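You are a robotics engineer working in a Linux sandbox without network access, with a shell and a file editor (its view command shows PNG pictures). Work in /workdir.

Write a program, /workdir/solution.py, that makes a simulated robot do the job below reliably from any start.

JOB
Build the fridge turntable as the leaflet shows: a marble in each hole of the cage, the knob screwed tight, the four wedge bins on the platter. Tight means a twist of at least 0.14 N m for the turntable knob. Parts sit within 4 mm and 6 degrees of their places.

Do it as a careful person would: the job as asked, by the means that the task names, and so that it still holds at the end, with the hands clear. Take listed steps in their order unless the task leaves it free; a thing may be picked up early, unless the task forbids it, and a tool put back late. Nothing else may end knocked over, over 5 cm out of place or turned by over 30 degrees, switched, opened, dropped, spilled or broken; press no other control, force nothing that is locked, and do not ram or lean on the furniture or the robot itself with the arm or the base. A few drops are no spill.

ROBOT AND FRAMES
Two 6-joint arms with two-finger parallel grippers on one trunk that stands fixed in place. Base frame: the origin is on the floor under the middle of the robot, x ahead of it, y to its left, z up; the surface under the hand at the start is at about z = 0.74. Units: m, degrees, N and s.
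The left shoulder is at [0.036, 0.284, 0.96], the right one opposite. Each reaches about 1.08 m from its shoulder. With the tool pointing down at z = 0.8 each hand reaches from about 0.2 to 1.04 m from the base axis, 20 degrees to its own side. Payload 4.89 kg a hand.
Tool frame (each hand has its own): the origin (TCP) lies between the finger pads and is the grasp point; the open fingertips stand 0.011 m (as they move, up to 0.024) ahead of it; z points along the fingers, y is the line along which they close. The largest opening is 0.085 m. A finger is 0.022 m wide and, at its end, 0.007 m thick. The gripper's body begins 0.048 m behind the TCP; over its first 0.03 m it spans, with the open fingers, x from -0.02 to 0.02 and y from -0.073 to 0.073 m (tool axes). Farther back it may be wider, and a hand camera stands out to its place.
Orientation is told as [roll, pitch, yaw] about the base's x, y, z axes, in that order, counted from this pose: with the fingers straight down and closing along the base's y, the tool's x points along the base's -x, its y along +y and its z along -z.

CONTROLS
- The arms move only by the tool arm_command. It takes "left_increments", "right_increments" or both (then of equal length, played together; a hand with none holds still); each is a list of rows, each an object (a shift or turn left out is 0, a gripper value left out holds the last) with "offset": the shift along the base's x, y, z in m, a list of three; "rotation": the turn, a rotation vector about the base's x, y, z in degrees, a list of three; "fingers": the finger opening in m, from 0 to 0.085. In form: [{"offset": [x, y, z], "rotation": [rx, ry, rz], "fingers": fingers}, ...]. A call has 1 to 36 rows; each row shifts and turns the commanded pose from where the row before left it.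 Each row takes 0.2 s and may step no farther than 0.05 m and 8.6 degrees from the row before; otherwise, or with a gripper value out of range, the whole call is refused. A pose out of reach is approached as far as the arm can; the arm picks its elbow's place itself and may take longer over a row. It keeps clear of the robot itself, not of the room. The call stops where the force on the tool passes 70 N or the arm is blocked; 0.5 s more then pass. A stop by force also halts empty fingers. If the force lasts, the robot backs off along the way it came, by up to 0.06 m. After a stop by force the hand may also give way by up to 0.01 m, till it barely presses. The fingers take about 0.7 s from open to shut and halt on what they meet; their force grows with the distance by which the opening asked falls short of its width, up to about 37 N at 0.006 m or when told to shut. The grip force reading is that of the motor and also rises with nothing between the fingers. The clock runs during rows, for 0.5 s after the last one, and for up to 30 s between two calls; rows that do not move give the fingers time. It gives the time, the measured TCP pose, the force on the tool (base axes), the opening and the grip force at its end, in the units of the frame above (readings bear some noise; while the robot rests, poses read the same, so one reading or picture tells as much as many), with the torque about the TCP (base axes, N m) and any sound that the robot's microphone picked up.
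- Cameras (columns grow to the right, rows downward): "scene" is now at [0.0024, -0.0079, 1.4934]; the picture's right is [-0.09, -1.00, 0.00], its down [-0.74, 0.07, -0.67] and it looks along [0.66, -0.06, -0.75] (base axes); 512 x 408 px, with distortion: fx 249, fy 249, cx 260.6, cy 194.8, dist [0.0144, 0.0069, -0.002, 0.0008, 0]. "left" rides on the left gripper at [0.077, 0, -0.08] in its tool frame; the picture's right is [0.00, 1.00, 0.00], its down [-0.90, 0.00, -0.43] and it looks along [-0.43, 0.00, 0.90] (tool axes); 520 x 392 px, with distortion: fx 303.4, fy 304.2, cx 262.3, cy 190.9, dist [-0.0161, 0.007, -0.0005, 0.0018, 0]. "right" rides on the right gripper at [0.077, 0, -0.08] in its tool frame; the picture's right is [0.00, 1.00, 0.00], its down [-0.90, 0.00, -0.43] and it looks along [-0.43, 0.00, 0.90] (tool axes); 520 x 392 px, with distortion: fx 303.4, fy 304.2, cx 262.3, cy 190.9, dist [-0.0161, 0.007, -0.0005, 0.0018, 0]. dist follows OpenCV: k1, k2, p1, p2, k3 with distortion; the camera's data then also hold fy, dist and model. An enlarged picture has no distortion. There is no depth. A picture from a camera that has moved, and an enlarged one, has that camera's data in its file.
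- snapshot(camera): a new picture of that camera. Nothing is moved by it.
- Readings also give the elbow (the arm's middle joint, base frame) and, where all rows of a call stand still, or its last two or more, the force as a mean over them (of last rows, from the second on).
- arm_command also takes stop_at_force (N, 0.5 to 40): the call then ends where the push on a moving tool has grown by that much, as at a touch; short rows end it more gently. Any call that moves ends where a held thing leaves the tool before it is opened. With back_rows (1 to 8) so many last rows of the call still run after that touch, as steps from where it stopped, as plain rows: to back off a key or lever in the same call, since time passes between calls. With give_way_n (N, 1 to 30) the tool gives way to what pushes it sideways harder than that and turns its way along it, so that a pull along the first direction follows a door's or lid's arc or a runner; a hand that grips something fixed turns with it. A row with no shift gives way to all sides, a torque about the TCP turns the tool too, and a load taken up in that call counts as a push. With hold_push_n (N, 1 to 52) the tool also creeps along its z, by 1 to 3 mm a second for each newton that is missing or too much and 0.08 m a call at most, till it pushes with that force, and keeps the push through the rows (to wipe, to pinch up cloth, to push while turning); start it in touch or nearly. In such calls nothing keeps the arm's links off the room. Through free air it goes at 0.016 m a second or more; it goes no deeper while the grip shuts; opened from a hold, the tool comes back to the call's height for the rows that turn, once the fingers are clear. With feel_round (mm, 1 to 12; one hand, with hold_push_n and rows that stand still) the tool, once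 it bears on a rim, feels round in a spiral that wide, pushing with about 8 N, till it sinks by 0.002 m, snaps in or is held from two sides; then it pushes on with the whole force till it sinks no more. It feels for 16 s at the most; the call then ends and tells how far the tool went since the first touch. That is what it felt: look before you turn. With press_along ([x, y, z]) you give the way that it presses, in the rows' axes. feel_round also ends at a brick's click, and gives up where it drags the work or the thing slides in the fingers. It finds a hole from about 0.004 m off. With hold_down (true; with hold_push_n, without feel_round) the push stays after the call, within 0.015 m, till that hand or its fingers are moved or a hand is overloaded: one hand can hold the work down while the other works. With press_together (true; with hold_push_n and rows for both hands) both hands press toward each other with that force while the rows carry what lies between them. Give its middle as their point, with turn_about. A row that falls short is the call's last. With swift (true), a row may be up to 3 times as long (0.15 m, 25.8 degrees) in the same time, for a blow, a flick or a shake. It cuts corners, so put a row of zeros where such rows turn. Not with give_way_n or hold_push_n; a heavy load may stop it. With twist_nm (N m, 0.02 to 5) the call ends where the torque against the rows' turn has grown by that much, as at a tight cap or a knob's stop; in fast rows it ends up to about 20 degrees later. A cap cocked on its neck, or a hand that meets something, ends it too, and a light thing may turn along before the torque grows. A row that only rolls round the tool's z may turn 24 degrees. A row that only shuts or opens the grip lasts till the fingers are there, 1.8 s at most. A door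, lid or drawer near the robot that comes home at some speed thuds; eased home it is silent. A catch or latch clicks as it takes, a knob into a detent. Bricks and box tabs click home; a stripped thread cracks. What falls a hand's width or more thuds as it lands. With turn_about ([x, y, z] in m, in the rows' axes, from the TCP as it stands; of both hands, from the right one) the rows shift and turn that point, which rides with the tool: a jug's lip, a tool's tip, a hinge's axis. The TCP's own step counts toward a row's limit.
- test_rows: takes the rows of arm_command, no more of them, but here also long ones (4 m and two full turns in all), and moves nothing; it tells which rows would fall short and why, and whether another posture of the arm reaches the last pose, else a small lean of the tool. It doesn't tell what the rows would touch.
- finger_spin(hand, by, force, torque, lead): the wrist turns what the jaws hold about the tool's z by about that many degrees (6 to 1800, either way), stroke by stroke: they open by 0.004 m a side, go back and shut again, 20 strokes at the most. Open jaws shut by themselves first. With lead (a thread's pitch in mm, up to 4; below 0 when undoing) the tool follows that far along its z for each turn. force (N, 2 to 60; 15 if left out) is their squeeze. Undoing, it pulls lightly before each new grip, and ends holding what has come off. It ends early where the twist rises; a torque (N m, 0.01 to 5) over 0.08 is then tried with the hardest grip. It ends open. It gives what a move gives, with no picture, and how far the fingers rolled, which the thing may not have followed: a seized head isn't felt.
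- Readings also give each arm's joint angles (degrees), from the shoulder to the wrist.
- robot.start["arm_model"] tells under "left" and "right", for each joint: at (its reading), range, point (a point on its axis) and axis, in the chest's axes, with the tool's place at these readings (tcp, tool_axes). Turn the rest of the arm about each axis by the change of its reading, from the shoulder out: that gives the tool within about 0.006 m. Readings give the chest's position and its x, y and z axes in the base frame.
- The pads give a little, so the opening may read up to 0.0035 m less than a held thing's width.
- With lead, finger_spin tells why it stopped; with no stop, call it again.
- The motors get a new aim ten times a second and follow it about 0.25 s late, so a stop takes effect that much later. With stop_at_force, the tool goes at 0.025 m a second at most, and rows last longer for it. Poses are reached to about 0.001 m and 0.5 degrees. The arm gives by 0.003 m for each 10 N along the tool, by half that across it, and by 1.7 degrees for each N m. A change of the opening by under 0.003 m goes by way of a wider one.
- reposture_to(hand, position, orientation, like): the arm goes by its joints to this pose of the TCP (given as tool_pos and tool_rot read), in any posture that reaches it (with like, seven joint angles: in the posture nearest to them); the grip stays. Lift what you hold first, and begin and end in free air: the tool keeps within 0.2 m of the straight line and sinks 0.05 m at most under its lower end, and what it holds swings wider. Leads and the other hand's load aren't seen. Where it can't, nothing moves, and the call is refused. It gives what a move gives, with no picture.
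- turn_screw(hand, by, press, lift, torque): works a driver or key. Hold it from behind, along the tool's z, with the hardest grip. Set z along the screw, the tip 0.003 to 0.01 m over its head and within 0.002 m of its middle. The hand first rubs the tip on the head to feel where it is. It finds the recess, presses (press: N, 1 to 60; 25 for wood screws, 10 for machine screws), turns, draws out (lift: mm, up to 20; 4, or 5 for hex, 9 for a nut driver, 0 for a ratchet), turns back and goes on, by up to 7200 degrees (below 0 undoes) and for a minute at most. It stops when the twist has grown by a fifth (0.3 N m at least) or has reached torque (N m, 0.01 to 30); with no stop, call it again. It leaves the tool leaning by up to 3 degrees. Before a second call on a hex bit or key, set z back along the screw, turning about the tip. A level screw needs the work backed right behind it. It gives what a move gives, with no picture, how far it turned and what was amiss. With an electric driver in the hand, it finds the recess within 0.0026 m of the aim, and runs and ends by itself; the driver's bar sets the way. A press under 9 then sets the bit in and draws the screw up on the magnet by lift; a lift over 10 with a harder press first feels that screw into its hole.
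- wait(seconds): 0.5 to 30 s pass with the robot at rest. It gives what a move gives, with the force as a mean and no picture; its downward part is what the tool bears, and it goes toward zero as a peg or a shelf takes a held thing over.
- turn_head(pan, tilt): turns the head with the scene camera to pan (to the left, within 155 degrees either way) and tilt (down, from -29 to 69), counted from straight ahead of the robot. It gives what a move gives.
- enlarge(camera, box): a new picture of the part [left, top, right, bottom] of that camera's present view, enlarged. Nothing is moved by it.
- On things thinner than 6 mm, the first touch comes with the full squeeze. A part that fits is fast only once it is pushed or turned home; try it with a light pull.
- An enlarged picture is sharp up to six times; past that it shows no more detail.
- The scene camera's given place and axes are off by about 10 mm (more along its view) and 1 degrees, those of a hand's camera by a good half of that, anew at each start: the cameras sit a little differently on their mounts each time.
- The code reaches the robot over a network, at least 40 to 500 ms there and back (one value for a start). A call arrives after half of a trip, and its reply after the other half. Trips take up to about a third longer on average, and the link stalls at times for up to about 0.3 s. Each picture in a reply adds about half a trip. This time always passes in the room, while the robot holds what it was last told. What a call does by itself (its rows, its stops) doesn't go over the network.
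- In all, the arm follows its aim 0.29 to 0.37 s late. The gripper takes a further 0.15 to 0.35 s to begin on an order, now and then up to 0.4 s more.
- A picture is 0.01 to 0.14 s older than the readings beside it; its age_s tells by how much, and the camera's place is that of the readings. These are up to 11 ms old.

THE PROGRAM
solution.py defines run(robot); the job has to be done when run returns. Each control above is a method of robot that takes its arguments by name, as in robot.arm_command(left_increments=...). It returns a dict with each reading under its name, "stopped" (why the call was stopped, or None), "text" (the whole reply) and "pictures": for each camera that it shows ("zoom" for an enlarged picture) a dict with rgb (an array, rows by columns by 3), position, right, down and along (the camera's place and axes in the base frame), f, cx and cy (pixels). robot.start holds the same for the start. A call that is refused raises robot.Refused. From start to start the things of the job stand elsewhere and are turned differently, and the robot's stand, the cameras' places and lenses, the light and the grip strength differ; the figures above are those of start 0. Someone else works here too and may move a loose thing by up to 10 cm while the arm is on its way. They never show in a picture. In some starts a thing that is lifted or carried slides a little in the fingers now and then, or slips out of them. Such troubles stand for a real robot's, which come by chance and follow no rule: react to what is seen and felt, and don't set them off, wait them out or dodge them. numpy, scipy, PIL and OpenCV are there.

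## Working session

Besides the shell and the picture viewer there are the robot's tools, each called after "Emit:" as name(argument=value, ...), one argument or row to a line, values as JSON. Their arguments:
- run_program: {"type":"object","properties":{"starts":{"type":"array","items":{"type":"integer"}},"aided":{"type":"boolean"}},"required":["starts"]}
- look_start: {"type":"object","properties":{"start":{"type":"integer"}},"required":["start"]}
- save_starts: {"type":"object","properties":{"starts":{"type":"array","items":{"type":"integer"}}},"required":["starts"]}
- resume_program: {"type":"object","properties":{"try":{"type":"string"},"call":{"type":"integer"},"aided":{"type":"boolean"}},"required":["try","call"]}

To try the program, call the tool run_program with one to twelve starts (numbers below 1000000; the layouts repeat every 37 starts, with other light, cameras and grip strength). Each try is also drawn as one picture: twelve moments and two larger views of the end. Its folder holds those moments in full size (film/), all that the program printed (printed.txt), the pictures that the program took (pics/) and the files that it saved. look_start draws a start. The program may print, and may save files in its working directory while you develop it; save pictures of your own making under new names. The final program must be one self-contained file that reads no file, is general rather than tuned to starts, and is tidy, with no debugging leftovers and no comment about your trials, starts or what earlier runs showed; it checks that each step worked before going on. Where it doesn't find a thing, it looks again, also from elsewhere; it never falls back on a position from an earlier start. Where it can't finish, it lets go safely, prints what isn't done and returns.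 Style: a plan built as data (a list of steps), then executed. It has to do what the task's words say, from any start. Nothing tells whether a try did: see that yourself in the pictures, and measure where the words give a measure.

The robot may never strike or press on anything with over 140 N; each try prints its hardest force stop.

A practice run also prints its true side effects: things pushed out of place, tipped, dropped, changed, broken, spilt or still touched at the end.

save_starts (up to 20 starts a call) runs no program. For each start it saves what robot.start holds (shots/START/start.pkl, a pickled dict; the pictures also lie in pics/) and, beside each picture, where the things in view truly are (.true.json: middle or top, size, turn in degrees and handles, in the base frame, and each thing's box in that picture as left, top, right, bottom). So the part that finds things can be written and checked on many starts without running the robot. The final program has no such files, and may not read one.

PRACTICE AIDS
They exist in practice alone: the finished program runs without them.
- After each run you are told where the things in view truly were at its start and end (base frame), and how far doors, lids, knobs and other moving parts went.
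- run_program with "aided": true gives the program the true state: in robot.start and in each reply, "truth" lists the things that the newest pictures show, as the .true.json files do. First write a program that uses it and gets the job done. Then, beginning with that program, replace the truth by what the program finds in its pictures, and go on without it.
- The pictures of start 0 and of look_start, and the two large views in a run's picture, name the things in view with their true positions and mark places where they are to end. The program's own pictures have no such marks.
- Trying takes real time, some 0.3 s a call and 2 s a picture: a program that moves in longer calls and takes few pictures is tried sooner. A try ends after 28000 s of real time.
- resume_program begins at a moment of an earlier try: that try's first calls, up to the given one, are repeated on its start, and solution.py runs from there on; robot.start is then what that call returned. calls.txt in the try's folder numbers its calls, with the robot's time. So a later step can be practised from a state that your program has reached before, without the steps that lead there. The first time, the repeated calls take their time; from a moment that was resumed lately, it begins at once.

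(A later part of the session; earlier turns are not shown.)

Emit:
save_starts(
  starts=[304,305,306,307,333,334,335,336,337,338,339,340,341,342,343,344,370,371,372,373],
)

```text
shots/304: start.pkl, pics/000_scene.true.json, pics/000_right.true.json, pics/000_left.true.json
shots/305: start.pkl, pics/000_scene.true.json, pics/000_right.true.json, pics/000_left.true.json
shots/306: start.pkl, pics/000_scene.true.json, pics/000_right.true.json, pics/000_left.true.json
shots/307: start.pkl, pics/000_scene.true.json, pics/000_right.true.json, pics/000_left.true.json
shots/333: start.pkl, pics/000_scene.true.json, pics/000_right.true.json, pics/000_left.true.json
shots/334: start.pkl, pics/000_scene.true.json, pics/000_right.true.json, pics/000_left.true.json
shots/335: start.pkl, pics/000_scene.true.json, pics/000_right.true.json, pics/000_left.true.json
shots/336: start.pkl, pics/000_scene.true.json, pics/000_right.true.json, pics/000_left.true.json
shots/337: start.pkl, pics/000_scene.true.json, pics/000_right.true.json, pics/000_left.true.json
shots/338: start.pkl, pics/000_scene.true.json, pics/000_right.true.json, pics/000_left.true.json
shots/339: start.pkl, pics/000_scene.true.json, pics/000_right.true.json, pics/000_left.true.json
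shots/340: start.pkl, pics/000_scene.true.json, pics/000_right.true.json, pics/000_left.true.json
shots/341: start.pkl, pics/000_scene.true.json, pics/000_right.true.json, pics/000_left.true.json
shots/342: start.pkl, pics/000_scene.true.json, pics/000_right.true.json, pics/000_left.true.json
shots/343: start.pkl, pics/000_scene.true.json, pics/000_right.true.json, pics/000_left.true.json
shots/344: start.pkl, pics/000_scene.true.json, pics/000_right.true.json, pics/000_left.true.json
shots/370: start.pkl, pics/000_scene.true.json, pics/000_right.true.json, pics/000_left.true.json
shots/371: start.pkl, pics/000_scene.true.json, pics/000_right.true.json, pics/000_left.true.json
shots/372: start.pkl, pics/000_scene.true.json, pics/000_right.true.json, pics/000_left.true.json
shots/373: start.pkl, pics/000_scene.true.json, pics/000_right.true.json, pics/000_left.true.json
```

```bash
cd /workdir && ls && wc -l src/*.py && cat build.sh && cat src/10_head.py src/20_kinds.py
```

```text
build.sh
dev
pics
runs
shots
solution.py
src
start0
view
   83 src/10_head.py
  183 src/20_kinds.py
  196 src/30_arm.py
  326 src/40_vision.py
  366 src/50_bench.py
  497 src/60_job.py
   66 src/90_plan.py
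 1717 total
#!/bin/sh
# ./build.sh [dev]
cd /workdir; if [ "$1" = dev ]; then cat src/*.py dev/debug.py $2 > solution.py; else cat src/*.py > solution.py; fi; python3 -c "exec(open('solution.py').read())" && wc -l solution.py; date
"""Builds the marble turntable: cage, eight marbles, platter, spacer, knob, four wedge bins.

The head camera finds the parts roughly. The hand cameras, calibrated on the cage, measure them on
the table and again in the fingers. Every step is checked by sight and touch and redone if it failed.
Lengths are in metres, angles in degrees, poses are 4 x 4 matrices in the base frame.
"""
import itertools
from contextlib import suppress
from dataclasses import dataclass
from functools import cached_property, lru_cache

import cv2
import numpy as np
from scipy import ndimage
from scipy.optimize import least_squares, minimize
from scipy.spatial import ConvexHull
from scipy.spatial.transform import Rotation


class Setback(Exception):
    """An attempt went wrong in a way that another attempt may mend."""


# ---------------------------------------------------------------------------------- geometry

def shift(x=0.0, y=0.0, z=0.0):
    pose = np.eye(4)
    pose[:3, 3] = x, y, z
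    return pose


def turn(x=0.0, y=0.0, z=0.0):
    pose = np.eye(4)
    pose[:3, :3] = cv2.Rodrigues(np.radians([float(x), float(y), float(z)]))[0]
    return pose


def apply(pose, points):
    return np.asarray(points) @ pose[:3, :3].T + pose[:3, 3]


def unit(v):
    return v / np.maximum(np.linalg.norm(v, axis=-1, keepdims=True), 1e-12)


def wrap(angle, period=360.0):
    return (angle + period / 2) % period - period / 2


def bearing(v):
    return np.degrees(np.arctan2(v[1], v[0]))


def apart(a, b):
    """Level distance between two points."""
    return float(np.hypot(a[0] - b[0], a[1] - b[1]))


def swing(a, b):
    """The shortest rotation vector that takes direction a to direction b."""
    axis = np.cross(a, b)
    return unit(axis) * np.degrees(np.arctan2(np.linalg.norm(axis), np.dot(a, b)))


def tilt_of(pose):
    return float(np.degrees(np.arccos(np.clip(pose[2, 2], -1, 1))))


def arc(radius, z=0.0, count=48, start=0.0, end=360.0):
    angles = np.radians(np.linspace(start, end, count + 1))
    return np.c_[radius * np.cos(angles), radius * np.sin(angles), np.full(count + 1, z)]


UP = np.array([0.0, 0.0, 1.0])
FINGERS_DOWN = np.diag([-1.0, 1.0, -1.0, 1.0])
inverse = np.linalg.inv


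def attitude(yaw, pitch=0.0):
    """A tool orientation: pitched about its closing axis, then turned about the vertical."""
    return turn(z=yaw) @ turn(y=pitch) @ FINGERS_DOWN


# ---------------------------------------------------------------------------------- the parts
# A part's frame lies on its underside, on the turntable's axis; a marble's in its middle.

MARBLE_RADIUS = 0.010
HOLES = arc(0.058, count=8)[:8]
POST_TOP = 0.103
THREAD, THREAD_PITCH_MM = 0.010, 1.5
BIN_RADIUS, BIN_INSET, BIN_WALL, BIN_HEIGHT = 0.105, 0.00375, 0.003, 0.0545
SEAT = {"cage": 0.010, "marble": 0.020, "platter": 0.030, "spacer": 0.080, "knob": 0.093, "bin": 0.034}
# The side from which an edge shows, as outward and upward parts.
TOP, NEAR_SIDE, FAR_SIDE, ANY_SIDE = (0, 1), (1, 0), (-1, 0.15), (0, 0)


def edge(curve, facing=TOP):
    """Rows of point, direction and the side from which it shows, along a counterclockwise curve."""
    along = unit(np.diff(curve, axis=0))
    normal = facing[0] * np.cross(along, UP) + facing[1] * UP
    return np.stack([(curve[1:] + curve[:-1]) / 2, along, normal], axis=1)


def ring(radius, z, count=48, facing=TOP, centre=(0.0, 0.0, 0.0)):
    return edge(arc(radius / np.cos(np.pi / count), z, count) + centre, facing)


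def lobes(z):
    """The outline of the knob's head."""
    return arc(0.01755 + 0.0005 * np.cos(np.linspace(0, 24 * np.pi, 97)), z, 96)


def border(corners, count):
    sides = [np.linspace(a, b, count, endpoint=False) for a, b in zip(corners, np.roll(corners, -1, axis=0))]
    return np.vstack(sides + [corners[0]])


def wedge(inset, radius, corner, z):
    """A bin's outline: a quarter disc with its point cut off."""
    start = np.degrees(np.arcsin(inset / radius))
    bow = arc(radius, z, 30, start, 90 - start)
    a, b = (inset, corner, z), (corner, inset, z)
    return np.vstack([bow, np.linspace(bow[-1], a, 17)[1:], np.linspace(a, b, 7)[1:],
                      np.linspace(b, bow[0], 17)[1:]])


def oblong(depth, width):
    return np.array([(1, -1, 0), (1, 1, 0), (-1, 1, 0), (-1, -1, 0)]) * (depth / 2, width / 2, 0)


def prism(outline, top):
    return np.vstack([outline, outline * (1, 1, 0) + top * UP])


def drum(radius, top, bottom=0.0):
    return prism(arc(radius, bottom, 20)[:-1], top)


@dataclass(eq=False)
class Kind:
    colour: str
    footprint: np.ndarray
    levels: tuple           # heights at which it fills its footprint
    solids: list            # corner points of convex pieces
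    edges: list = ()
    period: float = 0.0     # the turn after which it looks the same; 0 if it is round
    width: float = 0.0      # between the pads when it is held
    count: int = 1
    tips_to: float = 90.0   # the steepest tilt in which it is looked for after a fall

    @cached_property
    def planes(self):
        return [np.unique(ConvexHull(solid).equations.round(6), axis=0) for solid in self.solids]

    @cached_property
    def corners(self):
        return np.vstack(self.solids)

    @cached_property
    def bulk(self):
        """Points all through its main piece."""
        return np.vstack([self.middle + share * (self.solids[0] - self.middle) for share in (0.3, 0.55, 0.8)])

    @cached_property
    def edge_rows(self):
        return np.vstack(self.edges)

    @cached_property
    def middle(self):
        return (self.solids[0].min(axis=0) + self.solids[0].max(axis=0)) / 2

    @cached_property
    def size(self):
        return float(np.linalg.norm(self.solids[0] - self.middle, axis=1).max())


BIN_OUTLINE = wedge(BIN_INSET, BIN_RADIUS, 0.0247, 0.0)
BIN_UPRIGHTS = np.array([(BIN_OUTLINE[corner] + z * UP, UP, edge(BIN_OUTLINE, NEAR_SIDE)[corner - back, 2])
                         for corner in (0, 30, 46, 52) for back in (0, 1) for z in np.linspace(0.006, 0.049, 6)])
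BIN_FLIP = shift(z=BIN_HEIGHT) @ turn(z=90) @ turn(x=180)
RIBS = [edge(apply(turn(z=yaw), np.linspace((0.022, y, 0.012), (0.102, y, 0.012), 15)))
        for yaw in (0, 90, 180, 270) for y in (-0.0015, 0.0015)]
PLATTER_WALLS = [prism(np.vstack([arc(0.107, 0, 1, a, a + 15), arc(0.112, 0, 1, a, a + 15)]), 0.020)
                 for a in range(0, 360, 15)] + [prism(oblong(0.214, 0.003), 0.012), prism(oblong(0.003, 0.214), 0.012)]
KINDS = {
    "leaflet": Kind("grey", oblong(0.193, 0.42), (0.0,),
                    [np.vstack([oblong(0.193, 0.42), oblong(0.004, 0.42) + 0.265 * UP])], period=180),
    "board": Kind("brown", oblong(0.084, 0.156), (0.009,), [prism(oblong(0.084, 0.156), 0.009)],
                  [edge(border(oblong(0.084, 0.156) + 0.009 * UP, 20))]
                  + [ring(0.007, 0.009, 12, centre=(x, y, 0))
                     for x in (-0.02, 0.02) for y in (-0.054, -0.018, 0.018, 0.054)], period=180),
    "base": Kind("grey", arc(0.085), (0.002, 0.014), [drum(0.086, 0.014), drum(0.008, POST_TOP)],
                 [ring(0.0848, 0.014, 80), ring(0.0808, 0.014, 80)]),
    "cage": Kind("orange", arc(0.076), (0.0, 0.007), [drum(0.077, 0.007), drum(0.017, 0.018)],
                 [ring(0.076, 0.007, 64), ring(0.017, 0.018, 32)]
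                 + [ring(0.0111, 0.007, 20, centre=hole) for hole in HOLES],
                 period=45, width=0.034),
    "marble": Kind("blue", arc(MARBLE_RADIUS), (0.006, 0.014), [drum(0.010, 0.010, -0.010)],
                   [ring(0.0099, 0.0, 60)], width=0.020, count=8, tips_to=0),
    "platter": Kind("grey", arc(0.110), (0.003, 0.020), [drum(0.111, 0.020), drum(0.016, 0.050)],
                    [ring(0.110, 0.020, 90), ring(0.107, 0.020, 90), ring(0.107, 0.004, 24, FAR_SIDE),
                     ring(0.016, 0.050, 40), ring(0.007, 0.050, 16)] + RIBS, period=90, width=0.031),
    "hollow platter": Kind("grey", arc(0.110), (), [drum(0.111, 0.003), drum(0.016, 0.050)] + PLATTER_WALLS),
    "spacer": Kind("black", arc(0.014), (0.001, 0.012), [drum(0.014, 0.012)],
                   [ring(0.014, 0.0118, 60, FAR_SIDE), ring(0.014, 0.0002, 60, NEAR_SIDE)], width=0.028),
    "knob": Kind("teal", arc(0.018), (0.015, 0.029), [drum(0.018, 0.030, 0.015), drum(0.011, 0.015)],
                 [edge(lobes(0.029), FAR_SIDE), edge(lobes(0.0155), NEAR_SIDE)], period=30, width=0.036,
                 tips_to=180),
    "bin": Kind("green", BIN_OUTLINE, (0.003, BIN_HEIGHT), [prism(BIN_OUTLINE[::2], BIN_HEIGHT)],
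                [edge(BIN_OUTLINE + BIN_HEIGHT * UP, ANY_SIDE), edge(BIN_OUTLINE, NEAR_SIDE), BIN_UPRIGHTS,
                 edge(wedge(BIN_INSET + BIN_WALL, BIN_RADIUS - BIN_WALL, 0.0285, BIN_HEIGHT))],
                period=360, width=0.004, count=4),
}


@dataclass(eq=False)
class Thing:
    kind: str
    pose: np.ndarray
    fitted: bool = False    # it is part of the turntable by now
    fallen: bool = False    # it does not stand upright on the table

    @property
    def origin(self):
        return self.pose[:3, 3]

    @property
    def middle(self):
        return apply(self.pose, KINDS[self.kind].middle)

    @property
    def body(self):
        return apply(self.pose, np.vstack([KINDS[self.kind].corners, KINDS[self.kind].bulk]))

    def edges_seen(self, eye, screens=()):
        """Its edge rows that the other things leave in sight."""
        rows = KINDS[self.kind].edge_rows
        if self.kind == "marble":
            rows = apply(turn(*swing(UP, unit(apply(inverse(self.pose), eye)))), rows)
        screens = [other for other in screens if other.distance(self.middle) > 0]
        return rows[~hidden(eye, apply(self.pose, rows[:, 0]), screens)]

    def distance(self, points):
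        """From each point to this thing; below 0 inside it."""
        local = apply(inverse(self.pose), points)
        return np.min([(local @ planes[:, :3].T + planes[:, 3]).max(axis=-1)
                       for planes in KINDS[self.kind].planes], axis=0)


def clearance(points, things, enough=0.03):
    """The least distance from the points to the things, up to `enough`."""
    least = enough
    for thing in things:
        corners = apply(thing.pose, KINDS[thing.kind].corners)
        near = ((points > corners.min(axis=0) - enough) & (points < corners.max(axis=0) + enough)).all(axis=1)
        if near.any():
            least = min(least, thing.distance(points[near]).min())
    return least


def hidden(eye, points, things):
    """For each point, whether one of the things stands between it and the eye."""
    rays = points[:, None] + np.geomspace(0.003, 0.4, 50)[:, None] * unit(eye - points)[:, None]
    return np.any([np.zeros(len(points))] + [thing.distance(rays).min(axis=1) < 0 for thing in things], axis=0)
```

```bash
cd /workdir && cat src/40_vision.py
```

```text
# ---------------------------------------------------------------------------------- seeing

MAP_CELL = 0.002
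MAP_CORNER = np.array([0.2, -0.9])
MAP_SIZE = (550, 900)
FINEST_PIXEL = 0.00027


def camera_pose(picture):
    pose = shift(*picture["position"])
    u, _, v = np.linalg.svd(np.array([picture["right"], picture["down"], picture["along"]]).T)
    pose[:3, :3] = u @ v
    return pose


def nudge(six):
    return shift(*six[:3]) @ turn(*six[3:6])


class View:
    """A picture, freed of distortion, with its camera. Colours are told against the table's."""

    def __init__(self, picture, mount_error=None, table_tone=None):
        self.lens = np.array([[picture["f"], 0, picture["cx"]],
                              [0, picture.get("fy", picture["f"]), picture["cy"]], [0, 0, 1.0]])
        self.rgb = np.ascontiguousarray(picture["rgb"]).astype(np.float32)
        self.size = self.rgb.shape[1::-1]
        if np.any(picture.get("dist", 0)):
            maps = cv2.initUndistortRectifyMap(self.lens, np.array(picture["dist"], float), None,
                                               self.lens, self.size, cv2.CV_32FC1)
            self.rgb = cv2.remap(self.rgb, *maps, cv2.INTER_LINEAR, borderMode=cv2.BORDER_REPLICATE)
        self.told_pose = camera_pose(picture)
        self.pose = self.told_pose if mount_error is None else self.told_pose @ nudge(mount_error)
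        self.table_tone = table_tone
        self.clear = np.zeros(self.rgb.shape[:2], np.uint8)
        self.clear[3:-3, 3:-3] = 1

    @property
    def eye(self):
        return self.pose[:3, 3]

    def project(self, points):
        local = (points - self.eye) @ self.pose[:3, :3] @ self.lens.T
        return local[..., :2] / np.maximum(local[..., 2:], 0.005)

    def cast(self, pixels, z):
        rays = np.c_[pixels, np.ones(len(pixels))] @ inverse(self.lens).T @ self.pose[:3, :3].T
        return self.eye + rays * (z - self.eye[2]) / rays[:, 2:]

    def hide(self, corners):
        """Marks what lies behind this convex body as not seen."""
        cv2.fillConvexPoly(self.clear, cv2.convexHull(self.project(corners).round().astype(np.int32)), 0)

    @staticmethod
    def sample(image, pixels):
        """The image at an array (rows by columns by 2) of pixels; 0 outside."""
        return cv2.remap(image.astype(np.float32, copy=False), pixels.astype(np.float32), None, cv2.INTER_LINEAR)

    def sees(self, points):
        return self.sample(self.clear, self.project(points)[None])[0] > 0.99

    def from_above(self, image, z):
        """The image laid on the level plane at height z, in the map's cells (rows are y)."""
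        plane = np.array([[MAP_CELL, 0, 0], [0, MAP_CELL, 0], np.r_[MAP_CORNER, z] - self.eye]).T
        to_pixels = self.lens @ self.pose[:3, :3].T @ plane
        laid = cv2.warpPerspective(image.astype(np.float32), to_pixels, MAP_SIZE,
                                   flags=cv2.INTER_LINEAR | cv2.WARP_INVERSE_MAP)
        rows, columns = np.ogrid[:MAP_SIZE[1], :MAP_SIZE[0]]
        laid[to_pixels[2, 0] * columns + to_pixels[2, 1] * rows + to_pixels[2, 2] <= 0] = 0
        return laid

    @cached_property
    def tone(self):
        """Logarithms of red to green, blue to green and brightness."""
        rgb = cv2.GaussianBlur(self.rgb, (0, 0), 0.7) + 8
        return np.log(np.dstack([rgb[..., 0] / rgb[..., 1], rgb[..., 2] / rgb[..., 1], rgb.mean(axis=2)]))

    @cached_property
    def colours(self):
        red, blue, light = np.moveaxis(self.tone - self.table_tone, 2, 0)
        return {"table": (np.abs(red) < 0.07) & (np.abs(blue) < 0.09) & (light > -0.6),
                "brown": (red - blue > 0.085) & (red < 0.24),
                "orange": (red > 0.24) & (blue < -0.12),
                "grey": (blue - red > 0.18) & (blue > 0.11) & (red > -0.28) & (light > -1.1),
                "black": (light < 0.85 * (blue - red - 1)) & (red > -0.28) & (red < 0.1) & (blue > -0.02)
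                & (blue < 0.45),
                "blue": (blue > 0.42) & (blue > -0.55 * red) & (red < -0.2),
                "teal": (red < -0.62) & (blue > 0.15) & (blue < -0.5 * red),
                "green": (red < -0.24) & (red > -0.8) & (blue < 0.19)}

    def colour_share(self, thing):
        """How much of a thing's body shows in the thing's colour."""
        kind = KINDS[thing.kind]
        return self.sample(self.colours[kind.colour], self.project(apply(thing.pose, kind.bulk))[None]).mean()

    def silhouette(self, things, margin=0.0):
        """The pixels that these things cover."""
        mask = np.zeros_like(self.clear)
        for thing in things:
            for solid in KINDS[thing.kind].solids:
                pixels = self.project(apply(thing.pose, solid + margin * unit(solid - solid.mean(axis=0))))
                cv2.fillConvexPoly(mask, cv2.convexHull((8 * pixels).round().astype(np.int32)), 1, shift=3)
        return mask

    def traces(self, name, known):
        """1 where a kind's colour shows and no known thing accounts for it, below 0 where it does not show."""
        colour = KINDS[name].colour
        alike = [thing for thing in known if KINDS[thing.kind].colour == colour or thing.kind == "leaflet"]
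        return np.where(self.colours[colour], 1.0 - self.silhouette(alike, 0.003),
                        0.6 * self.silhouette(known) - 1).astype(np.float32) * self.clear

    @cached_property
    def slopes(self):
        smooth = cv2.GaussianBlur(self.rgb, (0, 0), 0.9)
        return [cv2.Sobel(smooth, cv2.CV_32F, *order) / 8 for order in ((1, 0), (0, 1))]

    @cached_property
    def grain(self):
        """Each pixel's edge direction as a doubled angle; its length nears 1 on a clear edge."""
        gx, gy = self.slopes
        xx, yy, xy = (gx * gx).sum(axis=2), (gy * gy).sum(axis=2), (gx * gy).sum(axis=2)
        return np.dstack([xx - yy, 2 * xy]) / (xx + yy + 50)[..., None]


@lru_cache(maxsize=None)
def stencil(name, yaw):
    """Weights that reward a part's colour just inside its footprint and punish it just outside."""
    kind = KINDS[name]
    band = 3 if kind.size < 0.03 else 5
    outline = apply(turn(z=yaw), kind.footprint - kind.middle)[:, :2] / MAP_CELL
    half = int(np.abs(outline).max()) + band + 2
    cells = np.dstack(np.mgrid[-half:half + 1, -half:half + 1][::-1])
    planes = ConvexHull(outline).equations
    outside = (cells @ planes[:, :2].T + planes[:, 2]).max(axis=2)
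    inner, outer = (outside <= 0) & (outside > -band), (outside > 1) & (outside < band + 1)
    return (inner / inner.sum() - outer / outer.sum()).astype(np.float32) / 2


def spot(views, name, floor, within=1.0, least=0.5):
    """Finds things of one kind that stand at the height `floor`, by colour and footprint; best first."""
    kind = KINDS[name]
    votes, voters = 0.0, 0.0
    for view in views:
        heights = [floor + level for level in kind.levels]
        filled = np.min([view.from_above(view.colours[kind.colour], z) for z in heights], axis=0)
        seen = np.min([view.from_above(view.clear, z) for z in heights], axis=0) * within
        votes, voters = votes + (2 * filled - 1) * seen, voters + seen
    evidence = (votes / np.maximum(voters, 1)).astype(np.float32)
    x, y, width, height = cv2.boundingRect((evidence > 0).astype(np.uint8))
    if not width:
        return []
    left, top = max(x - 12, 0), max(y - 12, 0)
    evidence = evidence[top:y + height + 12, left:x + width + 12]
    yaws = {"bin": range(0, 360, 8), "board": range(0, 180, 5), "leaflet": range(-30, 31, 2)}.get(name, [0])
    scores = np.array([cv2.filter2D(evidence, -1, stencil(name, yaw), borderType=cv2.BORDER_CONSTANT)
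                       for yaw in yaws])
    best = scores.max(axis=0)
    things = []
    while best.max() > least and len(things) < 30:
        row, column = np.unravel_index(best.argmax(), best.shape)
        middle = MAP_CORNER + MAP_CELL * np.array([left + column, top + row])
        pose = (shift(*middle, floor - kind.corners[:, 2].min()) @ turn(z=yaws[scores[:, row, column].argmax()])
                @ shift(*-kind.middle[:2]))
        things.append(Thing(name, pose))
        cv2.circle(best, (int(column), int(row)), int(1.15 * kind.size / MAP_CELL), -1.0, -1)
    return things


def patches(views, name, known, floor, within):
    """The middles of the patches of a kind's colour that the known things do not account for."""
    kind = KINDS[name]
    height = floor + np.ptp(kind.solids[0][:, 2])
    laid = np.max([view.from_above(view.traces(name, known), height) for view in views], axis=0)
    solid = ndimage.binary_opening((laid > 0.5) & within, iterations=int(kind.size / 0.02) + 1)
    _, _, stats, middles = cv2.connectedComponentsWithStats(solid.astype(np.uint8))
    shares = stats[:, cv2.CC_STAT_AREA] * MAP_CELL ** 2 / ConvexHull(kind.footprint[:, :2]).volume
    return [np.r_[MAP_CORNER + MAP_CELL * middle, height] for middle in middles[(shares > 0.2) & (shares < 5)]]


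def fit_silhouette(views, name, known, point):
    """The pose of a part that lies anyhow near a point, and the share of it that the views bear out."""
    kind = KINDS[name]
    traces = [view.traces(name, known) for view in views]

    def masks(pose):
        return [view.silhouette([Thing(name, pose @ shift(*-kind.middle))]) for view in views]

    def score(pose):
        return sum(cv2.mean(trace, mask)[0] * cv2.countNonZero(mask) for trace, mask in zip(traces, masks(pose)))

    def climb(pose, stride, effort):
        def moved(six):
            return pose @ nudge(six * np.repeat((kind.size, min(kind.tips_to, 90)), 3))

        options = {"initial_simplex": stride * np.eye(7, 6, -1), "maxfev": effort, "xatol": 0.002, "fatol": 5}
        return moved(minimize(lambda six: -score(moved(six)), np.zeros(6), method="Nelder-Mead", options=options).x)

    grid = point + (kind.size + 0.05) * np.mgrid[-1:1:41j, -1:1:41j, -0.3:1:27j].reshape(3, 41, -1).T
    votes = sum(view.sample(trace, view.project(grid)) for view, trace in zip(views, traces))
    middle = shift(*grid[votes > votes.max() - 0.5].mean(axis=0))
    poses = [middle @ turn(*vector) for vector in Rotation.create_group("I").as_rotvec(True)]
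    poses = [pose for pose in poses if tilt_of(pose) <= kind.tips_to]
    for stride, effort, kept in ((0.3, 60, 12), (0.2, 200, 4), (0.1, 300, 2), (0.05, 300, 1)):
        poses = sorted((climb(pose, stride, effort) for pose in poses),
                       key=lambda pose: (tilt_of(pose) > kind.tips_to + 10, -score(pose)))[:kept]
    share = np.mean([cv2.mean(trace.clip(0), mask)[0] for trace, mask in zip(traces, masks(poses[0]))])
    return poses[0] @ shift(*-kind.middle), share


def shown_edges(view, rows, pose):
    """The edge points that face the camera, each with a second point a little along the edge."""
    points, along, facing = np.moveaxis(rows, 1, 0)
    eye = apply(inverse(pose), view.eye)
    shown = (unit(eye - points) * facing).sum(axis=1) >= 0.08 * facing.any(axis=1)
    return points[shown], points[shown] + 1e-4 * along[shown]


def drawn_edges(view, poses, edges):
    """The edge points' pixels and normals in the picture, for one pose or an array of them."""
    here, there = (view.project(points @ np.swapaxes(poses[..., :3, :3], -1, -2) + poses[..., None, :3, 3])
                   for points in edges)
    return here, unit(there - here)[..., ::-1] * (1, -1)


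def match_edges(view, rows, pose, reach):
    """Pairs model points with picture edges up to `reach` pixels off. Also gives the share paired."""
    edges = shown_edges(view, rows, pose)
    pixels, normals = drawn_edges(view, pose, edges)
    offsets = np.arange(-reach - 0.1, reach + 0.15, 0.1)
    pixels = pixels[:, None] + offsets[:, None] * normals[:, None]
    gx, gy = (view.sample(slope, pixels) for slope in view.slopes)
    strength = np.linalg.norm(gx * normals[:, None, :1] + gy * normals[:, None, 1:], axis=2)
    strength = ndimage.gaussian_filter1d(strength, 5, axis=1, mode="nearest")
    peak = strength.argmax(axis=1)
    seen = view.sample(view.clear, pixels).min(axis=1) > 0.99
    good = seen & (peak > 0) & (peak < len(offsets) - 1) & (strength.max(axis=1) > 3.5)
    return edges[0][good], pixels[good, peak[good]], normals[good], good.sum() / max(seen.sum(), 15)


def edge_misses(view, pose, match):
    points, pixels, normals, _ = match
    return ((view.project(apply(pose, points)) - pixels) * normals).sum(axis=1)


def fit(view, thing, spans, frame=None, rows=None):
    """Fits a thing's edges, or the given edge rows, to a picture. Gives its pose and the share found.

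    `spans` tells how far it may lie from its pose so far: three shifts and three turns along the
    axes of `frame` (the base's axes at the thing's middle if left out).
    """
    guess, spans = thing.pose, np.array(spans, float)
    free = np.flatnonzero(spans)
    frame = shift(*thing.middle) if frame is None else frame
    rows = thing.edges_seen(view.eye) if rows is None else rows
    if len(shown_edges(view, rows, guess)[0]) < 12:
        return guess, 0.0
    in_frame = inverse(frame) @ guess

    def poses(shares):
        six = np.zeros((len(shares), 6))
        six[:, free] = shares * spans[free]
        moves = np.tile(np.eye(4), (len(six), 1, 1))
        moves[:, :3, :3] = Rotation.from_rotvec(six[:, 3:], degrees=True).as_matrix()
        moves[:, :3, 3] = six[:, :3]
        return frame @ moves @ in_frame

    def lattice(counts, blur):
        axes = [np.arange(-n, n + 1) * blur / r for n, r in zip(counts, reach)]
        return np.array(list(itertools.product(*axes)))

    def polish(shares):
        for window in (3.0, 2.0, 2.0):
            match = match_edges(view, rows, poses(shares[None])[0], window)
            shares = least_squares(lambda s: np.r_[edge_misses(view, poses(s[None])[0], match), 0.5 * s],
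                                   shares, loss="soft_l1", f_scale=0.5).x
        pose = poses(shares[None])[0]
        return pose, match_edges(view, rows, pose, 1.5)[3]

    edges = shown_edges(view, rows, guess)
    pixels, normals = drawn_edges(view, guess, edges)
    moved = drawn_edges(view, poses(0.1 * np.eye(len(free))), edges)[0] - pixels
    reach = 10 * np.abs((moved * normals).sum(axis=2)).max(axis=1) + 1e-6
    blur = 1.5
    while np.prod(2 * np.round(reach / blur) + 1) > 2500:
        blur *= 1.15
    tried = lattice(np.round(reach / blur), blur)
    while True:
        pixels, normals = drawn_edges(view, poses(tried), edges)
        grain = view.sample(cv2.GaussianBlur(view.grain * view.clear[..., None], (0, 0), 0.6 * blur), pixels)
        nx, ny = np.moveaxis(normals, 2, 0)
        scores = (grain[..., 0] * (nx * nx - ny * ny) + grain[..., 1] * 2 * nx * ny).sum(axis=1)
        best = tried[np.argsort(-scores)[:8]]
        edges = shown_edges(view, rows, poses(best[:1])[0])
        if blur < 1.2:
            break
        blur *= 0.6
        tried = (best[:, None] + lattice((reach > blur).astype(int), blur)).reshape(-1, len(free))
    return max(polish(np.zeros(len(free))), polish(best[0]), key=lambda result: result[1])


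def solve_mount(views, poses):
    """A camera's mounting error, from its views of the cage and the pose that each view suggests.

    Gives the error, the cage's true pose and the least share of its edges that a view bears out.
    """
    first = poses[0]
    yaw = bearing(first[:3, 0])
    poses = [pose @ turn(z=45 * round((yaw - bearing(pose[:3, 0])) / 45)) for pose in poses]

    def place(x):
        for view in views:
            view.pose = view.told_pose @ nudge(x)
        return shift(*x[6:9]) @ turn(z=x[9])

    def misses(x):
        cage = place(x)
        return np.concatenate([edge_misses(view, cage, match) for view, match in zip(views, matches)])

    x = np.r_[np.zeros(6), first[:3, 3], yaw]
    for _ in range(3):
        matches = [match_edges(view, KINDS["cage"].edge_rows, pose, 2.0) for view, pose in zip(views, poses)]
        x = least_squares(misses, x, loss="soft_l1", f_scale=0.5, x_scale="jac").x
        poses = [place(x)] * len(views)
    return x[:6], poses[0], min(match[3] for match in matches)
```

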